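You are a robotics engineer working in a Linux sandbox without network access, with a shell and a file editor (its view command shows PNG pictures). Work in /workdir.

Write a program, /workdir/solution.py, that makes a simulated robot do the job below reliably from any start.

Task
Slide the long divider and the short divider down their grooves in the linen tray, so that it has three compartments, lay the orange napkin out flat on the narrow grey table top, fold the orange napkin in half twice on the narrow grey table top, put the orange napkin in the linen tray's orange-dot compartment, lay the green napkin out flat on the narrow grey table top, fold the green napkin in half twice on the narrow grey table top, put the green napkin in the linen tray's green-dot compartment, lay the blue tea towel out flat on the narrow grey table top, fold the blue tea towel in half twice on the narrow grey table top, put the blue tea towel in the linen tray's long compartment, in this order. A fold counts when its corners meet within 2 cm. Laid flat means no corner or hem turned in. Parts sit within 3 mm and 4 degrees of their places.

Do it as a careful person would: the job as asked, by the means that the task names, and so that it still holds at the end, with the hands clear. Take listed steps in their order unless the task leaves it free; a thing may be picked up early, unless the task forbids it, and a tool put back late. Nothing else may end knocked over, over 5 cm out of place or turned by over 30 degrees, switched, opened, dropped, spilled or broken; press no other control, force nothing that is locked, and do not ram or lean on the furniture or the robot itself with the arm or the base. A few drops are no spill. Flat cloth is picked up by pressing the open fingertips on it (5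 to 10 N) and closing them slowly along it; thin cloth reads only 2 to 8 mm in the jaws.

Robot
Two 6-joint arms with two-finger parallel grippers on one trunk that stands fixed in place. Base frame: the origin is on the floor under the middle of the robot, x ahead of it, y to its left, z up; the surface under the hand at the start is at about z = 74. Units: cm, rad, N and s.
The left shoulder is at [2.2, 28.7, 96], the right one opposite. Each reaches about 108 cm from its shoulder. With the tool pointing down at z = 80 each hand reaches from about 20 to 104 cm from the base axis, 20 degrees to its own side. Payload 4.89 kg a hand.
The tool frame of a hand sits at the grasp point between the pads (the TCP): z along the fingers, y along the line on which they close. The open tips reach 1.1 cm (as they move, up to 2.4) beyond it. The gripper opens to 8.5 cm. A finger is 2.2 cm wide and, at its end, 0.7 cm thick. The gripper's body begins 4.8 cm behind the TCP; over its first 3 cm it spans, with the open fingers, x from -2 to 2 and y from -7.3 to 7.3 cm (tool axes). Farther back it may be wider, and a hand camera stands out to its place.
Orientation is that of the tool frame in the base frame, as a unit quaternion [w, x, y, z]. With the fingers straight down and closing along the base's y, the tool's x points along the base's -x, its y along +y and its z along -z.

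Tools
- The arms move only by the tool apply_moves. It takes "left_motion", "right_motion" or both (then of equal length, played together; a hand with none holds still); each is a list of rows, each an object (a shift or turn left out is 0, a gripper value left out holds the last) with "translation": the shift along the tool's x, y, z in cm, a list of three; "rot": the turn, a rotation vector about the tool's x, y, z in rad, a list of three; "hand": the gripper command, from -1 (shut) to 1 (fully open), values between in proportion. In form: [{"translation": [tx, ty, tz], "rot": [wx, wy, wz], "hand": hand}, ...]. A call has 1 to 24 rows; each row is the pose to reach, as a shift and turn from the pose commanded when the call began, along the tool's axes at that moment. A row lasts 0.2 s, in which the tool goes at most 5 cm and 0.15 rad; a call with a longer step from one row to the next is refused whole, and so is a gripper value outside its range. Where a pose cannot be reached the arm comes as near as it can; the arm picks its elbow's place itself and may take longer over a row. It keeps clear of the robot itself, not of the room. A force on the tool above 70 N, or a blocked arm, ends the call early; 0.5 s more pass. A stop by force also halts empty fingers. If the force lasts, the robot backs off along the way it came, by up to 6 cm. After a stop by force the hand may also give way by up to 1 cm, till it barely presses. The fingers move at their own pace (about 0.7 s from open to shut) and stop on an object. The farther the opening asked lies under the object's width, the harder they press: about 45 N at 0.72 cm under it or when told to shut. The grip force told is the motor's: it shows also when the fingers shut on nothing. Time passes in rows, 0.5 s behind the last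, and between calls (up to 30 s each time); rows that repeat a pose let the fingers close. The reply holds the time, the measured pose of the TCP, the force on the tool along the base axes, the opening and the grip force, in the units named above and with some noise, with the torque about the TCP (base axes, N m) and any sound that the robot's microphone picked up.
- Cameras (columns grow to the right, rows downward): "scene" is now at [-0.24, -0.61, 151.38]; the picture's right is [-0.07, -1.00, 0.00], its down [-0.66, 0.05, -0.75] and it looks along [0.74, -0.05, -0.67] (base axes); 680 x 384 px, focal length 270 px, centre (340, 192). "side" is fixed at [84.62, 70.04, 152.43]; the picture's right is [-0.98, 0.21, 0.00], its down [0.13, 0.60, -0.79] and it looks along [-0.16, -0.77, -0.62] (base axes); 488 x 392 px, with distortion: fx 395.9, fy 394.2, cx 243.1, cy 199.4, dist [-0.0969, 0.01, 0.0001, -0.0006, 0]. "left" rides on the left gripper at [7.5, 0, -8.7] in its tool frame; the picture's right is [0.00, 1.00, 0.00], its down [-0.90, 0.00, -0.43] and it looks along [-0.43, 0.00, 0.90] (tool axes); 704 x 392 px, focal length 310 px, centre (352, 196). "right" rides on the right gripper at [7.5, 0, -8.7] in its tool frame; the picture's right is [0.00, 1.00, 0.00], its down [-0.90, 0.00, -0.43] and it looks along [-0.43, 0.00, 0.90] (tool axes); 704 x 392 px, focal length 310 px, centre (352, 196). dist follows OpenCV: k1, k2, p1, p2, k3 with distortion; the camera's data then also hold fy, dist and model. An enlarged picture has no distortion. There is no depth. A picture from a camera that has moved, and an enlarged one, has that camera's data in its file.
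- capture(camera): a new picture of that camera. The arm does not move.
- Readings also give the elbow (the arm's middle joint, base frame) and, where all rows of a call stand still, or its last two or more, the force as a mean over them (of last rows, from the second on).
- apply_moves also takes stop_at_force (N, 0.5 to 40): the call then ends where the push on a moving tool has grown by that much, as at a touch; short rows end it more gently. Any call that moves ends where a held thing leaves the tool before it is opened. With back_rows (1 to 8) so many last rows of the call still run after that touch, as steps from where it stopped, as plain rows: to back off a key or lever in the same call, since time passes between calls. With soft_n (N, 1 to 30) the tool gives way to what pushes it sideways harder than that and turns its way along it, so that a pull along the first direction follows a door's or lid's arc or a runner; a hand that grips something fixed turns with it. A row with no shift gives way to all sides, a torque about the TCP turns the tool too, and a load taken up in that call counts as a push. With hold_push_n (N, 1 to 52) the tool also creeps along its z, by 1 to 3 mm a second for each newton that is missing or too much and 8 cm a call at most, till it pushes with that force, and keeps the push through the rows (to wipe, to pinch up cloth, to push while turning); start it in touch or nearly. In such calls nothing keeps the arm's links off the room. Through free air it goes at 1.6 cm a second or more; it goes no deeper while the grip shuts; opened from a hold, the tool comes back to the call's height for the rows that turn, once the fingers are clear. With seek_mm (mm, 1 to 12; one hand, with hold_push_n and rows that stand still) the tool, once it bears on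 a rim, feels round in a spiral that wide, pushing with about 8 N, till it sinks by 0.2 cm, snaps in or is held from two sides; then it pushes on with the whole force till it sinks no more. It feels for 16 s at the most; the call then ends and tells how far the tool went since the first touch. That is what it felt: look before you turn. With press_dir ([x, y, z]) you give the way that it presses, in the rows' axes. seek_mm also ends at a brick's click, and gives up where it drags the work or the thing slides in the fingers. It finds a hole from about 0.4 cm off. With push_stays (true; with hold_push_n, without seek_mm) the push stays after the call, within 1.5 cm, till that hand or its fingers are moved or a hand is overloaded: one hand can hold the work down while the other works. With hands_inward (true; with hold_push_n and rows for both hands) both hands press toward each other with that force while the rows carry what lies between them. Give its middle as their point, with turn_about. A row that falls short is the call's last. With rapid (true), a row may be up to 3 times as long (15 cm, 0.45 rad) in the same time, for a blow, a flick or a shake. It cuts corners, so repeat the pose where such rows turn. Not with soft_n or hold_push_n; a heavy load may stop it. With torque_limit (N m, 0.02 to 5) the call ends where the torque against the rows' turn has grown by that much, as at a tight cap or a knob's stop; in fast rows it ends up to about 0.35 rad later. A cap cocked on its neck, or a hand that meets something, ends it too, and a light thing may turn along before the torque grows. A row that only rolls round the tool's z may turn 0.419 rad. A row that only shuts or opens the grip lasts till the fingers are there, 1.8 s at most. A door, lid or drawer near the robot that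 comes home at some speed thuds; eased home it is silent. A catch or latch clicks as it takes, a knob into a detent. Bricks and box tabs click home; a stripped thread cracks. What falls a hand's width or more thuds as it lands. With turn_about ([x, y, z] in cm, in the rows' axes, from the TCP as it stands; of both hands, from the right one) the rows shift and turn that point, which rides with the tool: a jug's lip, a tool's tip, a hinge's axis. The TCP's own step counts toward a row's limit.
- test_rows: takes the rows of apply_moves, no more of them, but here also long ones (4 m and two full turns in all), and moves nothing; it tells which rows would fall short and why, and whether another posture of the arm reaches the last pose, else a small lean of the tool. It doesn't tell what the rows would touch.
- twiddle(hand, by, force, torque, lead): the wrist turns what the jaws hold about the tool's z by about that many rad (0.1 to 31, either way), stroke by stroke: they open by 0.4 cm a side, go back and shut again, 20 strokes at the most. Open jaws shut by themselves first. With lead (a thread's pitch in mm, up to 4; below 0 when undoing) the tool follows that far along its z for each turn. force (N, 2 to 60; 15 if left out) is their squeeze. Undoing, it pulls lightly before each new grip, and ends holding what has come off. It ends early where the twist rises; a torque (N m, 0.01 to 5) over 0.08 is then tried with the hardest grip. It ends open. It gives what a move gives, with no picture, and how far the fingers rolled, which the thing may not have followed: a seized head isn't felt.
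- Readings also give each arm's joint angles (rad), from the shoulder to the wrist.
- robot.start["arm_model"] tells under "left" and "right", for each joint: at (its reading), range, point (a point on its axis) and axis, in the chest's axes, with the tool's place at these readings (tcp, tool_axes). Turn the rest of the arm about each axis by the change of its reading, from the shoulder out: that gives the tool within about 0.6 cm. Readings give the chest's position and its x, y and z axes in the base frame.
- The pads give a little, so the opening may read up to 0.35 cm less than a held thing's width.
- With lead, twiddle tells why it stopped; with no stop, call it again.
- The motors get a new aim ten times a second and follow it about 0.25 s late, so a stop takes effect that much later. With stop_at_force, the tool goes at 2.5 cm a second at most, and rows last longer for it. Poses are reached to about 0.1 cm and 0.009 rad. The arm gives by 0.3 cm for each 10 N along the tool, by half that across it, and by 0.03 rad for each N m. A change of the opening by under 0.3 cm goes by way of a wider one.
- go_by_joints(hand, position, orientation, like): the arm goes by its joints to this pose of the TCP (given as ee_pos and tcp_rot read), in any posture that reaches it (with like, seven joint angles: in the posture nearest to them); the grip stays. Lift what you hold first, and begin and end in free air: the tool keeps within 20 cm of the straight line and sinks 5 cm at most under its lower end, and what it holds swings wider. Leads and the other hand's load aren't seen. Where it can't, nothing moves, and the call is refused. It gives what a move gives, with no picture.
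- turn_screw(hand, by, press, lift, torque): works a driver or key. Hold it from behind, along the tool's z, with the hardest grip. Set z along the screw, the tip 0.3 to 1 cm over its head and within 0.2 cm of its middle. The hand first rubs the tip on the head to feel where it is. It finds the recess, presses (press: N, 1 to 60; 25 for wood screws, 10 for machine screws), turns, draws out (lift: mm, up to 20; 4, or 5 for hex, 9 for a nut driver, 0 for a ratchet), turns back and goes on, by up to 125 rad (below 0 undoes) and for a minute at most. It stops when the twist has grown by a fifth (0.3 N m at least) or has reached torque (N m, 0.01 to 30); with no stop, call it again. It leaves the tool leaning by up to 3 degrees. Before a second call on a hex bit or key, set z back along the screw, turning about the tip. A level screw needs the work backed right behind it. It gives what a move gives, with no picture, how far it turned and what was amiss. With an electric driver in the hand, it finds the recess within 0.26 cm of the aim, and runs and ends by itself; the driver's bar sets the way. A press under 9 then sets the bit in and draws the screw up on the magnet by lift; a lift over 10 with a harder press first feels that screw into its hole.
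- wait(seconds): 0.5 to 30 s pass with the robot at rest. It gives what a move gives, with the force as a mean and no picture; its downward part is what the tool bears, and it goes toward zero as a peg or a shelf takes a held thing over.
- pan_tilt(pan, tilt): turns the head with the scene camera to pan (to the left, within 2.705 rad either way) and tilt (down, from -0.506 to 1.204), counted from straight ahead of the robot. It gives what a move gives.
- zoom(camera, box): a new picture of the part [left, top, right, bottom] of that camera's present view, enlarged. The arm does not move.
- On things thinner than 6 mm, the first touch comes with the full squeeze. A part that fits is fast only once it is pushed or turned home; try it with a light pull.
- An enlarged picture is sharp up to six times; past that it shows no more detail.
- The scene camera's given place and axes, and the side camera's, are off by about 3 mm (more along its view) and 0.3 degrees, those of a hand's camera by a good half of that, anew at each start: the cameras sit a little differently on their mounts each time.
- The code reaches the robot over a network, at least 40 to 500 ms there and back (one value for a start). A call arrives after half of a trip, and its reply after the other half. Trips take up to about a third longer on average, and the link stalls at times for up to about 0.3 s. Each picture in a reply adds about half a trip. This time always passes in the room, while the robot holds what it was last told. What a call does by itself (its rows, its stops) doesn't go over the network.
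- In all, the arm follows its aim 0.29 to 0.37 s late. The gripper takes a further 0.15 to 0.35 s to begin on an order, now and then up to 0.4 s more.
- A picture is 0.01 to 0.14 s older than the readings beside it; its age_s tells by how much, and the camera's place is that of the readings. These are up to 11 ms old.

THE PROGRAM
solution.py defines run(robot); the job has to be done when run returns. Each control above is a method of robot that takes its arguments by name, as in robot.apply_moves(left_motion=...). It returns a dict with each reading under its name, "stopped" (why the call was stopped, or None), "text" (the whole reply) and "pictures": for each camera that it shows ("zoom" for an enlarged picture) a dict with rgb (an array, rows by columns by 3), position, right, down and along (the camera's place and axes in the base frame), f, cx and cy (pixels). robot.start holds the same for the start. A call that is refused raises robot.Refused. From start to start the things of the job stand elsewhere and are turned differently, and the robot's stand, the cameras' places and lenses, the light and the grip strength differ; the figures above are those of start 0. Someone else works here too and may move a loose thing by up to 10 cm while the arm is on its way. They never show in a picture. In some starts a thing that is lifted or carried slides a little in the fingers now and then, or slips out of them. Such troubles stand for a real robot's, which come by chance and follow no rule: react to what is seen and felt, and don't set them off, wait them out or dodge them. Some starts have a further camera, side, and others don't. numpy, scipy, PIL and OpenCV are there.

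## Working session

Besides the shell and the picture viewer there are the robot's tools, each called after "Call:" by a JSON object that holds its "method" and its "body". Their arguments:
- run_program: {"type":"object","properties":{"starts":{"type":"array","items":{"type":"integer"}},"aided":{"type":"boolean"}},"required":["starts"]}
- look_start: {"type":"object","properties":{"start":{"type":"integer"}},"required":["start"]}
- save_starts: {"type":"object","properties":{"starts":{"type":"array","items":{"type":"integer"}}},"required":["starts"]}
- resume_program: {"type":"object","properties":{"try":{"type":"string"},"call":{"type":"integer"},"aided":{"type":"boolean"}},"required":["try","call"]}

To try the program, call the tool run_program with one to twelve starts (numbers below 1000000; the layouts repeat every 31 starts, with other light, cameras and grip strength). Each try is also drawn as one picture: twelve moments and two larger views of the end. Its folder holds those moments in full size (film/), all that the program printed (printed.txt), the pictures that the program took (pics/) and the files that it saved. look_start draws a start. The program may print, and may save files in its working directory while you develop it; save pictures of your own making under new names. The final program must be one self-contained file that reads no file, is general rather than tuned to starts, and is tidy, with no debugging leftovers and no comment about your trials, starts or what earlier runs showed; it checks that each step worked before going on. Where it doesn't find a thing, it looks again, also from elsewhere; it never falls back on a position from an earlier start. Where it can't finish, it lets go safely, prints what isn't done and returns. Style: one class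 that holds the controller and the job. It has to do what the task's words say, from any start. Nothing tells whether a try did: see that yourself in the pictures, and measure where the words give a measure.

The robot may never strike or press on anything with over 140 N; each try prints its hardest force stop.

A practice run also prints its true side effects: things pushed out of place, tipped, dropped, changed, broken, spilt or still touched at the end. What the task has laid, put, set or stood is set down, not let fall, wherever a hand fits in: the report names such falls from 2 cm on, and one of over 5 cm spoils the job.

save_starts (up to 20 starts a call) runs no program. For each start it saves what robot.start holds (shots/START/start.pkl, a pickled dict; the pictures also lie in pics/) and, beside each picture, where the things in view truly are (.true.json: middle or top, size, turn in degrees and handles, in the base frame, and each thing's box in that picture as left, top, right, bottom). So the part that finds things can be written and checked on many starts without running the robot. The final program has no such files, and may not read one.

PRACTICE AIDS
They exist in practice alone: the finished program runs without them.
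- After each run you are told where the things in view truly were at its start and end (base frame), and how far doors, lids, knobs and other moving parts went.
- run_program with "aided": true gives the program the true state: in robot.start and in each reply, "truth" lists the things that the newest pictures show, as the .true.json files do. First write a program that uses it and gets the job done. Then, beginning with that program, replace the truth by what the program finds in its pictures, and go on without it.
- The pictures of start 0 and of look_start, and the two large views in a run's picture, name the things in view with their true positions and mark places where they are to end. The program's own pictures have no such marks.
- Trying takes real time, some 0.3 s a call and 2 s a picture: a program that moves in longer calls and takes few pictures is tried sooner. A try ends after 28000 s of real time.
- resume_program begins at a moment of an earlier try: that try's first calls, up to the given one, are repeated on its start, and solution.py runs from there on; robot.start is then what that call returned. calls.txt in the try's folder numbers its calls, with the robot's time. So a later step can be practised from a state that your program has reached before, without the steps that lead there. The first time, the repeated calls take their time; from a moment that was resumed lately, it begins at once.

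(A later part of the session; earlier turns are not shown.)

```bash
cd /workdir && cat src/d_cloth.py | head -420
```

```text
    # ------------------------------------------------------------ handling cloth

    def view_cloth(self, cloth, y):
        """The shape of a cloth that lies near this y."""
        y = np.clip(y, -25, 15)
        self.travel(OPEN, **{hand: self.viewpoint(hand, (79, y + 13 * SIDE[hand]), 47, 0, 0.4) for hand in HANDS})
        return Shape([self.look(hand) for hand in HANDS], cloth.colour, self.open_table())

    def pinch(self, grasps):
        """Presses the open fingers down at these poses and closes them along the cloth."""
        low = {hand: shifted(grasp, dz=0.8 - tip_rise(PINCH_GAP)) for hand, grasp in grasps.items()}
        self.travel(PINCH_GAP, **{hand: shifted(near, dz=2.5) for hand, near in low.items()})
        self.play(self.plan({hand: [near] for hand, near in low.items()}, 10))
        if self.play({hand: ([near] * 6, [PINCH_GAP] * 5 + [0]) for hand, near in low.items()}, hold_push_n=7):
            self.set_gap(0, *grasps)

    def slide(self, spots, places, z=TABLE_Z + 0.8, gap=0.0, still=None):
        """Presses finger tips on spots of a flat thing, given in its frame, and takes it through places.
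        If one hand is to stay still, it holds the thing back, and the other wipes lightly over it."""
        places = np.array(places)
        steps = np.diff(places, axis=0)
        run = np.concatenate([[0], np.cumsum(norm(steps[:, :2]) + 14 * abs(steps[:, 2]) + 0.01)])
        marks = np.linspace(0, run[-1], int(run[-1] / 1.1) + 3)
        path = np.stack([np.interp(marks, run, column) for column in places.T], -1)
        turns = path[:, 2] - path[[0, -1], 2].mean()
        for lean in (0, 0.25, 0.35):
            routes = {hand: within_reach(hand, [
                pose(placed(path[0] if hand == still else place, spot), z - tip_rise(gap), turn - 0.4 * SIDE[hand],
                     (0, -lean * SIDE[hand]))
                for place, turn in zip(path, turns)]) for hand, spot in spots.items()}
            if len(routes) == 1 or arm_clearance(routes["left"], routes["right"], 0).min() > 2:
                break
        self.travel(gap, **{hand: route[0] for hand, route in routes.items()})
        for piece in np.array_split(np.arange(1, len(path)), len(path) // 21 + 1):
            rows = [piece[0] - 1] * 3 + list(piece)
            stopped = self.play({hand: (shifted(route[rows], dz=self.where(hand)[2] - route[0, 2]), [None] * len(rows))
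                                 for hand, route in routes.items()}, hold_push_n=3 if still else 7)
            if stopped:
                raise Trouble(stopped)

    def move_heap(self, hand, shape, goal):
        """Picks up a cloth by its middle and puts it down in a heap."""
        middle = shape.leading_point((1, 0), 99)
        grasp = within_reach(hand, pose(middle, self.floor_at(middle), arm_bearing(hand, middle)))
        put = pose(goal, TABLE_Z + 3, arm_bearing(hand, np.array(goal)))
        self.travel(6, **{hand: shifted(grasp, dz=6)})
        self.feel(hand, shifted(grasp, dz=-1), 5)
        self.grip(hand)
        self.move(**{hand: [shifted(grasp, dz=28), shifted(put, dz=25), put]})
        self.set_gap(6, hand)

    def bring_forward(self, cloth, corners, y):
        """Slides a cloth till the edge between its second and third corners juts out over the
        table's front. Returns its corners then: far left, near left, near right, far right."""
        sides = norm(corners[[0, 3]] - corners[1:3])
        for _ in range(3):
            near = corners[1:3]
            width, length = norm(near[0] - near[1]), sides.mean()
            if width > 20:
                centre, turn = 5.0, bearing(near[0] - near[1]) - np.pi / 2
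                spots = {hand: (0, SIDE[hand] * (width / 2 - 2.2)) for hand in HANDS}
            else:
                turn = bearing((corners[[0, 3]] - near).sum(0))
                if length > 25:
                    centre, reach = length / 2, 0.33 * length
                    fore = "left" if turn < -0.7 or (turn < 0.7 and y < 0) else "right"
                    spots = {fore: (-reach, 0), OTHER[fore]: (reach, 0)}
                else:
                    centre, spots = 5.0, {"right": (0, 0)}
                    self.step_aside("left")
            places = [np.append(near.mean(0) + centre * heading(turn), wrap(turn)), (HEM_X + centre, y, 0)]
            if abs(wrap(turn)) > 0.7:
                places.insert(1, (max(HEM_X + 0.6 + np.hypot(width, length) / 2, places[1][0]), y, 0))
            self.slide(spots, places)
            corners = self.view_cloth(cloth, y).corners(0.0)
            drooping = np.clip(sides - norm(corners[[0, 3]] - corners[1:3]), 0, 1.2)
            corners[1:3, 0] -= drooping * (corners[1:3, 0] < TABLE_FRONT - 0.3)
            if np.all(abs(corners[1:3, 0] - HEM_X + 0.3) < 1.0):
                return corners
        raise Trouble(f"the {cloth.name} does not come to the table's edge")

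    def grip_edge(self, ys, thickness, toe=0.12):
        """Scoops up what juts out over the table's front at these ys. Returns the hands' poses."""
        def scoop(hand, x, z, gap):
            normal = heading(HEM_PITCH)
            x, z = np.array([x, z]) + normal * gap / 2 + normal[::-1] * [1, -1] * tip_rise(gap)
            return hem_pose(hand, (x, ys[hand]), z, HEM_PITCH, toe=toe)

        wide, low = 7.0, TABLE_Z - 2.8
        gaps, heights = np.linspace(wide, 0, 11), np.linspace(low, TABLE_Z + 0.3 + thickness / 2, 11)
        self.travel(wide, **{hand: scoop(hand, HEM_X - 1.6, low, wide) for hand in ys})
        self.move(speed=12, **{hand: [scoop(hand, GRIP_X, low, wide)] for hand in ys})
        self.play({hand: ([scoop(hand, GRIP_X, z, gap) for z, gap in zip(heights, gaps)], list(gaps)) for hand in ys})
        self.grip(*ys)
        if set(ys) - set(self.holding()):
            self.move(speed=8, **{hand: [(scoop(hand, GRIP_X, TABLE_Z, wide), wide)] for hand in ys})
            self.move(speed=12, **{hand: [scoop(hand, HEM_X - 1.6, TABLE_Z - 1, wide)] for hand in ys})
            raise Trouble("the edge is not in the fingers")
        return {hand: self.where(hand) for hand in ys}

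    def grip_hem(self, corners, thickness):
        """Grips both ends of the edge that juts out over the table's front. Returns the hands' poses."""
        return self.grip_edge({hand: corner[1] - HEM_INSET * SIDE[hand] for hand, corner in zip(HANDS, corners[1:3])},
                              thickness)

    def let_go(self, depth, thickness):
        """Lets go of a hem with both hands, and smooths down the ends that stood in the jaws."""
        routes = {}
        for hand in HANDS:
            held = self.where(hand)
            onward = heading(held[3] + np.pi / 2)
            onward *= np.sign(onward @ [1, 0.8 * SIDE[hand]]) * min(depth + 1.9, max(TABLE_BACK - 5 - held[0], 0))
            over = shifted(held, *onward, TABLE_Z + thickness + 0.7 - held[2])
            routes[hand] = [over, shifted(over, dz=-0.75), shifted(over, dz=2)]
        self.set_gap(3, *HANDS)
        self.play(self.plan(routes, 5))

    # ------------------------------------------------------------ laying out flat

    def spread(self, routes, cloth, y):
        """Pinches a cloth with both hands, lifts it, stretches it and lays it out. Returns the
        direction in which it was drawn."""
        self.pinch({hand: route[0] for hand, route in routes.items()})
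        if len(self.holding()) == 2:
            self.play(self.plan({hand: route[1:2] for hand, route in routes.items()}, 15))
        if len(self.holding()) < 2:
            self.play(self.plan({hand: [shifted(route[0], dz=1)] for hand, route in routes.items()}, 15))
            self.set_gap(PINCH_GAP, *HANDS)
            raise Trouble(f"the {cloth.name} is not in both hands")
        self.play(self.plan({hand: route[2:] for hand, route in routes.items()}, 24))
        if len(self.holding()) == 2:
            room = max(np.hypot(*cloth.size) - (self.where("left") - self.where("right"))[1], 0.2) / 2
            self.play(self.plan({hand: [shifted(routes[hand][-1], dy=SIDE[hand] * room)] for hand in HANDS}, 2.2),
                      stop_at_force=2.5)
        return self.lay(cloth, y)

    def hanging_length(self, cloth):
        hands = [self.where(hand) for hand in self.holding()]
        return hanging_length(self.look_ahead(), cloth.colour, hands) or min(cloth.size)

    def lay(self, cloth, y, length=None):
        """Draws a cloth that hangs between the hands over the table's front edge till it lies on
        the table, and lets go. Returns the direction in which it was drawn."""
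        if len(self.holding()) < 2:
            return self.trail(cloth, y)
        hung = {hand: self.where(hand) for hand in HANDS}
        slack, margin = (0.0, 3.0) if length else (0.5, 3.6)
        half = (hung["left"][1] - hung["right"][1] - slack) / 2
        length = length or self.hanging_length(cloth)
        reach = min(farthest_x(hand, y + SIDE[hand] * half, 98) for hand in HANDS)
        end = min(TABLE_FRONT + margin + length, TABLE_BACK - 6, reach)
        path = [(TABLE_FRONT - 9, hung["left"][2] - TABLE_Z - 2), (TABLE_FRONT - 9, max(length - 10, 8)),
                (TABLE_FRONT + 0.4 * length, 0.25 * length), (end - 4, 3.2), (end, 1.5)]
        if self.play(self.plan({hand: [pose((x, y + SIDE[hand] * half), TABLE_Z + z, start[3], start[4:])
                                       for x, z in path] for hand, start in hung.items()}, 20)):
            return self.trail(cloth, y)
        self.let_go(2.3, 0.15)
        return 0.0

    def trail(self, cloth, y):
        """Lays down a cloth that hangs from one hand, drawing it out across the table. Returns the direction."""
        if not self.holding():
            raise Trouble(f"the {cloth.name} is not in the fingers")
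        hand = self.holding()[0]
        other, now, way, top = OTHER[hand], self.where(hand), SIDE[hand] * 1.05, 0.95 * np.hypot(*cloth.size)
        yaw = handy_yaw(hand, (TABLE_FRONT, y), 0)
        self.set_gap(PINCH_GAP, other)
        self.play(self.plan({hand: [shifted(now, dx=max(TABLE_FRONT + 7 - now[0], 0), dz=max(TABLE_Z + top - now[2], 0))],
                             other: [shifted(self.where(other), dy=10 * SIDE[other], dz=10)]}, 24))
        self.step_aside(other)
        self.move(**{hand: [pose((TABLE_FRONT + 8, y), TABLE_Z + top, yaw)]})
        if not self.holding():
            raise Trouble(f"the {cloth.name} has left the fingers")
        length = self.hanging_length(cloth)
        start = np.array([TABLE_FRONT + 8, y - 0.47 * length * np.sin(way)])
        path = [(-2, top), (-2, min(length + 2, top)), (length / 2, 0.45 * length), (length - 2, 3.2), (length + 2, 1.5)]
        self.move(speed=20, **{hand: [pose(start + run * heading(way), TABLE_Z + z, yaw) for run, z in path]})
        self.set_gap(5, hand)
        return way

    def relay(self, cloth, shape, corners, y):
        """Lays a cloth out anew by the hem that faces the robot, gripped beside any dog-ears. Returns the direction."""
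        ears = shape.gaps(corners[1:3])
        corners = self.bring_forward(cloth, corners, y)
        corners[1:3, 1] -= 1.2 * ears * (ears > 1.2) * [1, -1]
        grasps = self.grip_hem(corners, 0.1)
        path = [(GRIP_X + 0.5, 3, 0.8), (TABLE_FRONT + 7, 14, 0), (TABLE_FRONT + 7, 0.95 * np.hypot(*cloth.size), 0)]
        self.play(self.plan({hand: [hem_pose(hand, (x, grasp[1] - 0.1 * SIDE[hand]), TABLE_Z + z, pitch)
                                    for x, z, pitch in path] for hand, grasp in grasps.items()}, 20))
        return self.lay(cloth, y, min(cloth.size) - GRIP_X + HEM_X)

    def lift_by(self, cloth, point, y):
        """Lifts a cloth with one hand and lays it out. Returns the direction."""
        hand = "left" if point[1] > y else "right"
        self.step_aside(OTHER[hand])
        self.pinch({hand: within_reach(hand, pose(point, TABLE_Z, arm_bearing(hand, point)))})
        return self.trail(cloth, y)

    def lift_anew(self, cloth, shape, way, y, firmly):
        """Lifts a cloth that was last drawn out in this way by the best hold in reach, and lays it
        out. To hold it firmly, both fingers of a hand go on the cloth. Returns the direction."""
        holds, size = shape.holds(cloth.size, way), shape.box()[1]
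        if shape.area > 0.8 * np.prod(cloth.size) and size[0] > size[1] + 6:
            holds = [hold for hold in holds if abs(unit(hold.spots[0].xy - hold.spots[1].xy)[0]) > 0.9]
        for hold in holds:
            if hold.inward is not None and abs(wrap(hold.inward)) < 0.7 and not firmly:
                return self.relay(cloth, shape, shape.corners(hold.inward), y)
            routes = lifting_routes([spot._replace(on_hem=spot.on_hem and not firmly) for spot in hold.spots], cloth, y)
            if routes:
                return self.spread(routes, cloth, y)
        return self.lift_by(cloth, shape.leading_point((1, 0), 99), y)

    def draw_in(self, shape):
        """Slides a cloth that hangs over the table's front on to the table."""
        hand = "left" if shape.centre[1] > -5 else "right"
        shift = min(TABLE_FRONT + 7 - shape.outline[:, 0].min(), TABLE_BACK - 2 - shape.outline[:, 0].max())
        start = shape.leading_point((1, 0))
        self.step_aside(OTHER[hand])
        self.slide({hand: (0, 0)}, [(*start, 0), (start[0] + shift, start[1], 0)])

    def wipe_flat(self, cloth, shape, corners):
        """Wipes outward over a cloth's curled corners while the other hand holds it. Returns whether there were any."""
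        spread_out = shape.area > 0.88 * np.prod(cloth.size)
        curled = [k for k, gap in enumerate(shape.gaps(corners))
                  if (0.85 if spread_out else 1.15) < gap < 2.8 and (spread_out or k in (1, 2))]
        for k in curled:
            corner, outward = corners[k], unit(unit(corners[k] - corners[[k - 1, k - 3]]).sum(0))
            hand = "left" if outward[1] > 0 else "right"
            with self.forgiving():
                self.slide({hand: (0, 0), OTHER[hand]: -18 * outward},
                           [(*corner - 6 * outward, 0), (*corner + 0.8 * outward, 0)], still=OTHER[hand])
        return bool(curled)

    def flatten(self, cloth, at, y):
        """Lifts a cloth that lies near y = `at` and lays it out at y, again and again till it lies
        flat with a long hem toward the robot."""
        way, missed, drawn_in, wiped, areas, slack = None, False, False, False, [], 0.0
        for _ in range(40):
            shape = self.view_cloth(cloth, at)
            at, corners = shape.centre[1], shape.hem_corners(cloth.size)
            front, back = np.percentile(shape.outline[:, 0], (0, 100))
            if corners is not None and front > TABLE_FRONT and shape.is_neat(cloth.size, 0):
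                if shape.is_neat(cloth.size, 0, slack):
                    return
                slack = min(slack + 0.05, 0.35)
            if not drawn_in and front < TABLE_FRONT - 0.2 and back < TABLE_BACK - 6:
                drawn_in = True
                self.draw_in(shape)
                continue
            if not wiped and corners is not None and front > TABLE_FRONT and self.wipe_flat(cloth, shape, corners):
                wiped = True
                continue
            if not missed:
                areas.append(shape.area / np.prod(cloth.size))
            patience = 2 if max(areas) < 0.66 else 4 if max(areas) < 0.9 else 8
            stalled = len(areas) > patience + 1 and max(areas[-patience:]) < 1.05 * max(areas[:-patience])
            folded = areas[-1] < 0.56 and shape.area > 0.9 * np.prod(shape.box()[1])
            firmly, missed, drawn_in, wiped = missed, True, False, False
            with self.forgiving():
                if stalled or folded:
                    rays = shape.outline - shape.centre
                    tip = rays[(norm(rays) - 0.5 * rays @ heading(way or 0.0) * (-1 if folded else 1)).argmax()]
                    way, areas = self.lift_by(cloth, shape.leading_point(tip, 2.0), y), []
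                elif corners is not None and (areas[-1] > 0.88 or not firmly):
                    way = self.relay(cloth, shape, corners, y)
                else:
                    way = self.lift_anew(cloth, shape, way, y, firmly)
                missed, at = False, y
        raise Trouble(f"the {cloth.name} does not come flat")

    # ------------------------------------------------------------ folding

    def fold(self, cloth, corners, y):
        """Folds a cloth in half at this y: a flat one along its length, a folded one across."""
        width, length = norm(corners[1] - corners[2]), norm(corners[[0, 3]] - corners[1:3]).mean()
        if width > length + 6 and length < 20:
            corners, width, length = np.roll(corners, 1 if y < 0 else -1, 0), length, width
        thickness = 0.1 if width > 20 else 0.25
        corners = self.bring_forward(cloth, corners, y)
        near, far, grasps = corners[1:3], corners[[0, 3]], self.grip_hem(corners, thickness)
        tips = np.array([grasps[hand][:2] for hand in HANDS])
        depths, span = np.maximum(tips[:, 0] - near[:, 0], 1.2), tips[0, 1] - tips[1, 1]
        top = length / 2 - depths.mean()

        def toward(far, short, z):
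            """Both hands' poses `short` cm before where the held corners would lie on the far ones."""
            turn = np.clip(bearing(far[0] - far[1]) - np.pi / 2, -0.15, 0.15)
            return {hand: hem_pose(hand, placed([*far.mean(0), turn], (-depth - short, SIDE[hand] * span / 2)),
                                   TABLE_Z + z, 0.0, turn) for hand, depth in zip(HANDS, depths)}

        def aim(far):
            """The far corners as the hands' cameras see them now."""
            seen = [find_corner(self.look(hand), cloth.colour, corner, SIDE[hand]) for hand, corner in zip(HANDS, far)]
            return far if any(corner is None for corner in seen) else np.array(seen)

        # a far edge that is out of reach is first pulled nearer
        reach = min(farthest_x(hand, tip[1], 90) for hand, tip in zip(HANDS, tips))
        pull = np.clip(far[:, 0].max() + 1 - reach, 0, far[:, 0].min() - length / 2 - TABLE_FRONT - 3)
        if pull < 1.5:
            path = [(0.4, 2.4, 0.85), (0.36 * top, 0.45 * top, 0.4)]
        else:
            path = [(-0.15 * pull, 1 + 0.15 * pull, 0.95), (-0.8 * pull, 1.5 + 0.52 * pull, 0.7),
                    (0.15 * top - 0.5 * pull, 0.65 * top, 0.3)]
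            far = far - [pull, 0]
        self.move(speed=14, **{hand: [hem_pose(hand, tip + [run, 0], TABLE_Z + z, pitch) for run, z, pitch in path]
                               + [toward(far, top - 0.5, top - 0.8)[hand]] for hand, tip in zip(HANDS, tips)})
        far = aim(far)
        self.move(speed=14, **{hand: [toward(far, 0.7 * top, 0.7 * top + 0.3)[hand], toward(far, 3.5, 4.3)[hand]]
                               for hand in HANDS})
        far = aim(far)
        self.move(speed=8, **{hand: [goal] for hand, goal in toward(far, 0.6, 1.3 + 2 * thickness).items()})
        if len(self.holding()) < 2:
            raise Trouble(f"a corner of the {cloth.name} has left the fingers")
        self.let_go(depths.mean(), 2 * thickness + 0.1)

    # ------------------------------------------------------------ stowing

    def turn_round(self, corners):
        """Turns a twice folded cloth on the table, so that the edge with its corners faces the robot."""
        middle, radius = corners.mean(0), norm(corners[0] - corners[2]) / 2
        self.step_aside("left")
        self.slide({"right": (0, 0)}, [(*middle, 0), (max(middle[0], TABLE_FRONT + radius + 2), middle[1], np.pi)], gap=8)
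        self.play(self.plan({"right": [(shifted(self.where("right"), dz=5), OPEN)]}, 8))

    def stowing_route(self, cloth, length, toe):
        """The right hand's poses from where a folded cloth hangs over its compartment to where it lies in it."""
        turn = wrap(self.tray[2] + np.pi / 2 + 0.7, np.pi) - 0.7 if cloth is TOWEL else wrap(self.tray[2], np.pi / 2)
        place = np.append(placed(self.tray, cloth.compartment[:2]), turn)
        held = length - GRIP_X + HEM_X
        last = length / 2 - held + 1.5 - 3.0 * (cloth is TOWEL)
        drag = 4.5 * (cloth is TOWEL)
        path = [(held - 2.6 + drag, held + 8, 0.15), (held - 2.6 + drag, held + 2.5, 0.3), (held - 1.2 + drag, held + 1.2, 0.5),
                (held / 2 + drag, held / 2 + 1.8, 0.6), (2.2 + drag, 4.2, 0.6), (0, 2.9, 0.52)]
        return np.array([hem_pose("right", placed(place, (last + run, 0)), TRAY_FLOOR_Z + z, pitch, turn, toe)
                         for run, z, pitch in path])

    def stow(self, cloth, corners, y):
        """Carries a twice folded cloth by its near edge to its compartment and lays it in."""
        length = norm(corners[[0, 3]] - corners[1:3]).mean()
        middle = self.bring_forward(cloth, corners, y)[1:3, 1].mean()
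        self.step_aside("left")
        for toe in (0, 0.1, 0.2, 0.3):
            route = self.stowing_route(cloth, length, toe)
            if abs(route[0, 3] - np.pi / 2) < 0.9 or arm_at("right", route[3:]).stretch.max() < MAX_STRETCH:
                break
        self.grip_edge({"right": middle}, 0.6, toe)
        path = [(0.3, 2.4, 0.9), (0.6 * length, 0.8 * length, 0.2), (0.7 * length, length + 7, 0.15)]
        self.move(speed=14, right=[hem_pose("right", (GRIP_X + run, middle), TABLE_Z + z, pitch, toe=toe)
                                   for run, z, pitch in path])
        self.check_tray(route[0], 0.6, cloth.colour)
        route = self.stowing_route(cloth, length, toe)
        self.move(speed=14, right=[route[0]])
        self.move(speed=8, right=list(route[1:]))
        self.set_gap(1.8, "right")
        self.move(speed=10, right=[shifted(route[-1], *-3 * route[-1, 4:], 3), shifted(route[-1], *-4 * route[-1, 4:], 8)])

    def is_stowed(self, cloth):
        """Whether a cloth lies in its compartment, twice folded."""
        place = compose(self.tray, cloth.compartment)
        for turn in (0, np.pi / 2):
            view = self.look_at("right", place, 36, handy_yaw("right", place, place[2] + turn, np.pi), 0.17)
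            middle = at_height(placed(place, rectangle(7, 7)), TRAY_FLOOR_Z)
            view.darkest = 0.6 * np.median(view.sample(view.value, view.project(middle)))
            with suppress(NotInSight):
                shape = Shape([view], cloth.colour, beyond(place, cloth.room, MAP) < 0.3, TRAY_FLOOR_Z + 0.8)
                if shape.is_rectangle(np.divide(cloth.size, 2), 1.6, 1.1, 0.87, 1.6):
                    return True
        return False

    def take_out(self, cloth, goal):
        """Takes a cloth out of the tray, or off its rim, and puts it on the table."""
        self.step_aside("left")
        view = self.look_at("right", self.tray, 44, arm_bearing("right", self.tray), 0.35)
        self.hide_seated([view], DIVIDERS)
        shape = Shape([view], cloth.colour, beyond(self.tray, TRAY_SIZE, MAP) < 12, TRAY_FLOOR_Z + 1)
        shape.mask &= self.wall_distance(DIVIDERS, MAP) > 2.4
        self.move_heap("right", shape, goal)

    # ------------------------------------------------------------ a cloth from start to end

    def make_room(self, cloth):
        """Gets a cloth on to the open table, and the stand and the later cloths out of its way.
        Returns the cloth's y and the ys between which the table is free."""
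        for _ in range(8):
            views = self.survey()
            right = placed(self.tray, rectangle(*TRAY_SIZE))[:, 1].max()
            stand = self.stand_on_table(views)
            if self.stand_home is None and stand is None:
                raise NotInSight("the stand is not in sight")
            self.stand_home = stand if self.stand_home is None else self.stand_home
            try:
                at = Shape(views, cloth.colour, self.open_table()).centre[1]
            except NotInSight:
                at = right
            if at < right + 2:
                self.take_out(cloth, (88, right + 20))
                continue
            if stand is not None:
                heap = self.touching_cloth(stand, STAND_SIZE, views)
                if heap:
                    self.move_back("right", heap)
                else:
                    self.move_stand(stand, compose(self.tray, TOWEL.compartment))
                continue
            left = self.table_left
            for later in CLOTHS[CLOTHS.index(cloth) + 1:][::-1]:
                heap, parking = Shape(views, later.colour, self.open_table()), np.add(later.parking, (0, self.table_left))
                left = min(left, heap.outline[:, 1].min())
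                if heap.outline[:, 1].min() < right + WORK_WIDTH and norm(heap.centre - parking) > 9:
                    self.move_heap("left", heap, parking)
                    break
            else:
                return at, right, left
        raise Trouble("the table does not come clear")

    def neat_corners(self, cloth, folds, y):
        """The corners of a cloth that is to lie near this y, neatly folded so many times."""
        shape = self.view_cloth(cloth, y)
        if not shape.is_neat(cloth.size, folds):
```

```bash
cd /workdir && sed -n 420,460p src/d_cloth.py; cat src/b_motion.py
```

```text
        if not shape.is_neat(cloth.size, folds):
            raise Trouble(f"the {cloth.name} does not lie neatly")
        return shape.corners()

    def while_neat(self, step, cloth, folds, at, y):
        """Does a step at y with a cloth that lies near y = `at`, folded so many times; anew if the
        step fails but leaves the cloth as neat as it was."""
        for _ in range(3):
            corners = self.neat_corners(cloth, folds, at)
            with self.forgiving():
                return step(cloth, corners, y)
            at = (at + y) / 2
        raise Trouble(f"the {cloth.name} cannot be taken up")

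    def put_away(self, cloth):
        """Lays a cloth out flat, folds it twice and stows it."""
        at, right, left = self.make_room(cloth)
        first = (right + left) / 2
        second = max(left - 25, self.stand_home[1] + 19) if cloth is TOWEL else min(left - 18, 0)
        self.command("pan_tilt", pan=float(np.arctan2(first, TABLE_FRONT + 8)), tilt=0.72)
        self.flatten(cloth, at, first)
        self.while_neat(self.fold, cloth, 0, first, first)
        self.while_neat(self.fold, cloth, 1, first, second)
        self.turn_round(self.neat_corners(cloth, 2, second))
        if cloth is TOWEL:
            self.return_stand()
        self.while_neat(self.stow, cloth, 2, second, second)
        if not self.is_stowed(cloth):
            raise Trouble(f"the {cloth.name} does not lie folded in its compartment")


def run(robot):
    LinenJob(robot).run()
class LinenJob:
    """The controller and the job."""

    def __init__(self, robot):
        self.robot = robot
        self.readings = robot.start
        self.white = {name: white_balance(picture["rgb"])
                      for name, picture in robot.start["pictures"].items()}
        self.mount = {name: np.zeros(6) for name in self.white}
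        self.setbacks = 0
        self.tray = None
        self.table_left = None
        self.stand_home = None

    # ------------------------------------------------------------ the job

    def run(self):
        steps = [("find the linen tray", self.measure_tray)]
        steps += [(f"slide the {divider.name} down its grooves", self.fit_divider, divider) for divider in DIVIDERS]
        steps += [(f"lay out, fold and stow the {cloth.name}", self.put_away, cloth) for cloth in CLOTHS]
        while steps and self.persist(*steps[0][1:]):
            steps.pop(0)
        if 0 < len(steps) <= len(CLOTHS) and self.stand_home is not None and not self.persist(self.return_stand):
            steps.append(("put the divider stand back",))
        if not self.persist(self.withdraw):
            steps.append(("withdraw the hands",))
        for step in steps:
            print("Not done:", step[0])

    def persist(self, step, *arguments):
        """Tries a step till it works, a few times at most. Returns whether it did."""
        for _ in range(6):
            with self.forgiving():
                step(*arguments)
                return True
        return False

    @contextmanager
    def forgiving(self):
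        """Where the enclosed steps fail, the hands let go safely and the program goes on behind them."""
        try:
            yield
        except (Trouble, self.robot.Refused) as trouble:
            print("Setback:", trouble)
            self.setbacks += 1
            with suppress(Trouble, self.robot.Refused):
                self.let_go_safely()

    def let_go_safely(self):
        """Lowers on to the table whatever the hands hold, opens them and lifts them clear."""
        held = {hand: self.where(hand) for hand in HANDS
                if self.gap(hand) > 0.07 and self.readings[hand + "_grip_force"] > 3}
        if held and min(now[0] for now in held.values()) < TABLE_FRONT + 2:
            self.play(self.plan({hand: [shifted(now, dz=4), shifted(now, dx=20, dz=8)] for hand, now in held.items()}, 15))
        if held:
            self.play(self.plan({hand: [shifted(self.where(hand), dz=TABLE_Z + 1 - self.where(hand)[2])]
                                 for hand in held}, 2.5), stop_at_force=5)
        self.play({hand: ([self.where(hand)], [self.gap(hand) + 2.4]) for hand in HANDS})
        self.rise(88, *HANDS)

    def withdraw(self):
        self.travel(OPEN, **REST)

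    # ------------------------------------------------------------ moving

    def command(self, name, **arguments):
        reply = getattr(self.robot, name)(**arguments)
        if "left_ee_pos" in reply:
            self.readings = reply
        return reply

    def tool_frame(self, hand):
        axes = Rotation.from_quat(np.roll(self.readings[hand + "_tcp_rot"], -1)).as_matrix()
        return np.array(self.readings[hand + "_ee_pos"], float), axes

    def where(self, hand):
        return pose_of(hand, *self.tool_frame(hand))

    def gap(self, hand):
        return self.readings[hand + "_finger_gap"]

    def force(self, hand):
        return np.array(self.readings.get(hand + "_mean force", self.readings[hand + "_contact_force"]))

    def rows(self, hand, poses, gaps):
        """Rows of apply_moves through these poses, from where the hand is now."""
        origin, start = self.tool_frame(hand)
        axes = tool_axes(poses)
        shifts = (poses[:, :3] - TIP * axes[:, :, 2] - origin) @ start
        turns = Rotation.from_matrix(start.T @ axes)
        rows, shift, turn = [], np.zeros(3), Rotation.identity()
        for k, gap in enumerate(gaps):
            step, twist = shifts[k] - shift, (turn.inv() * turns[k]).as_rotvec()
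            shift = shift + unit(step) * min(norm(step), 4.97)
            turn = turn * Rotation.from_rotvec(unit(twist) * min(norm(twist), 0.149))
            rows.append({"translation": shift.round(4).tolist(), "rot": turn.as_rotvec().round(5).tolist()})
            if gap is not None:
                rows[-1]["hand"] = float(np.clip(2 * gap / OPEN - 1, -1, 1))
        return rows

    def play(self, tracks, **options):
        """Plays tracks, hand -> (poses, gaps). Returns why they were stopped, or None."""
        count = max(len(poses) for poses, _ in tracks.values())
        for first in range(0, count, 24):
            part = slice(first, first + 24)
            motions = {hand + "_motion": self.rows(hand, np.array(poses)[part], gaps[part])
                       for hand, (poses, gaps) in tracks.items()}
            stopped = self.command("apply_moves", **motions, **options)["stopped"]
            if stopped:
                return stopped
        return None

    def plan(self, routes, speed):
        """Tracks of equal length through routes, hand -> waypoints; a waypoint is a pose, or
        (pose, gap). The hands reach their k-th waypoints together, at `speed` cm/s at most."""
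        last = {hand: self.where(hand) for hand in routes}
        tracks = {hand: ([], []) for hand in routes}
        fine = np.linspace(0, 1, 21)
        for k in range(max(map(len, routes.values()))):
            legs, cost = {}, np.full(len(fine) - 1, 1e-6)
            for hand, route in routes.items():
                waypoint = route[min(k, len(route) - 1)]
                goal, gap = waypoint if isinstance(waypoint, tuple) else (waypoint, None)
                leg = within_reach(hand, last[hand] + fine[:, None] * (goal - last[hand]))
                axes = tool_axes(leg)
                turns = Rotation.from_matrix(np.swapaxes(axes[:-1], 1, 2) @ axes[1:]).magnitude()
                steps = norm(np.diff(leg[:, :3] - TIP * axes[:, :, 2], axis=0))
                cost = np.max([cost, steps / (0.2 * speed), turns / 0.145], axis=0)
                legs[hand], last[hand] = (leg, gap), goal
            spent = np.concatenate([[0], np.cumsum(cost)])
            marks = np.linspace(0, spent[-1], int(np.ceil(spent[-1])) + 1)[1:]
            for hand, (leg, gap) in legs.items():
                tracks[hand][0].extend(np.array([np.interp(marks, spent, column) for column in leg.T]).T)
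                tracks[hand][1].extend([gap] * len(marks))
        return tracks

    def clearance(self, tracks):
        """The least distance between the arms along these tracks."""
        poses = [np.array(tracks[hand][0]) if hand in tracks else self.where(hand) for hand in HANDS]
        gaps = [gap for _, wanted in tracks.values() for gap in wanted if gap is not None]
        return arm_clearance(*poses, max(gaps or map(self.gap, HANDS))).min()

    def move(self, speed=24.0, **routes):
        """Moves the hands through free air; raises Trouble where they do not get there."""
        tracks = self.plan(routes, speed)
        now = arm_clearance(self.where("left"), self.where("right"))
        if self.clearance(tracks) < min(0.0, now - 0.5):
            raise Trouble("the arms would meet")
        stopped = self.play(tracks)
        if stopped:
            raise Trouble(stopped)
        for hand, (poses, _) in tracks.items():
            if norm(self.where(hand)[:3] - poses[-1][:3]) > 2:
                raise Trouble(f"the {hand} hand fell short")

    def travel(self, gap, **goals):
        """Brings hands to poses over the table, passing wide of each other where need be."""
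        for wide in (0, 12, 24):
            routes = {}
            for hand, goal in goals.items():
                start = self.where(hand)
                raised = [shifted(end, dz=max(83 - end[2], 0)) for end in (start, goal)]
                detour = [shifted(end, dy=SIDE[hand] * wide, dz=3) for end in raised] if wide else []
                routes[hand] = [raised[0]] + [(waypoint, gap) for waypoint in detour + [raised[1], goal]]
            if self.clearance(self.plan(routes, 24)) > 0.5:
                break
        self.move(**routes)

    def feel(self, hand, goal, force, speed=2.5):
        """Moves a hand toward a pose till it meets this force. Returns whether it did."""
        return bool(self.play(self.plan({hand: [goal]}, speed), stop_at_force=force))

    def set_gap(self, gap, *hands):
        self.play({hand: ([self.where(hand)], [gap]) for hand in hands})

    def grip(self, *hands):
        """Shuts the fingers and sees to it that they press."""
        self.set_gap(0, *hands)
        for anew in (False, False, True, False, True):
            weak = [hand for hand in hands if self.readings[hand + "_grip_force"] < 15]
            if weak and anew:
                self.play({hand: ([self.where(hand)], [self.gap(hand) + 0.4]) for hand in weak})
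                self.set_gap(0, *weak)
            elif weak:
                self.command("wait", seconds=0.5)

    def holding(self):
        """The hands that have something thin in their fingers."""
        return [hand for hand in HANDS if 0.07 < self.gap(hand) < 2.2]

    def step_aside(self, hand):
        self.travel(OPEN, **{hand: shifted(REST[hand], dy=12 * SIDE[hand])})

    def lower_by(self, hand, drop, speed=2.5, **options):
        """Lowers a hand straight down from where it is."""
        return self.play(self.plan({hand: [shifted(self.where(hand), dz=-drop)]}, speed), **options)

    def rise(self, z, *hands):
        self.move(**{hand: [shifted(self.where(hand), dz=max(z - self.where(hand)[2], 0))]
                     for hand in hands})

    # ------------------------------------------------------------ looking

    def look(self, hand):
        """A view from a hand's camera, with the fingers and the other arm marked as in the way."""
        picture = self.command("capture", camera=hand)["pictures"][hand]
        view = View(picture, self.white[hand], self.mount[hand])
        view.hide_fingers(self.gap(hand) < 2)
        view.hide_spheres(*arm_spheres(OTHER[hand], self.where(OTHER[hand]), OPEN))
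        return view

    def look_ahead(self):
        """A view from the head."""
        picture = self.command("capture", camera="scene")["pictures"]["scene"]
        return View(picture, self.white["scene"], self.mount["scene"])

    def look_at(self, hand, target, height, yaw=0.0, slant=0.3):
        self.travel(OPEN, **{hand: self.viewpoint(hand, target, height, yaw, slant)})
        return self.look(hand)

    def survey(self):
        """Views of the whole table from both hands, from other places after a setback."""
        shift = (0, -8, 8)[self.setbacks % 3]
        self.travel(OPEN, left=self.viewpoint("left", (82, 5 + shift), 50, 0, 0.38),
                    right=self.viewpoint("right", (82, -55 + shift), 52, 0, 0.38))
        views = [self.look(hand) for hand in HANDS]
        if not self.locate_tray(views[1:], 0.6):
            raise Trouble("the tray is not in sight")
        return views

    @staticmethod
    def viewpoint(hand, target, height, yaw, slant=0.3):
        """The pose from which the hand's camera sees a point of the table `slant` ahead. It swings
        about that point toward the arm's base as far as the arm's reach demands."""
        offset = [*heading(yaw) * (CAMERA_AT[0] - height * np.tan(slant)), height + CAMERA_AT[2] - TIP]
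        for lean in np.arange(0, 0.6, 0.02)[:, None] * unit(target[:2] - ARM_BASE[hand][:2]):
            tips = at_height(target, TABLE_Z) + Rotation.from_rotvec([lean[1], -lean[0], 0]).apply(offset)
            if arm_at(hand, pose(tips, tips[2], yaw, lean)).stretch < MAX_STRETCH:
                break
        return pose(tips, tips[2], yaw, lean)
```

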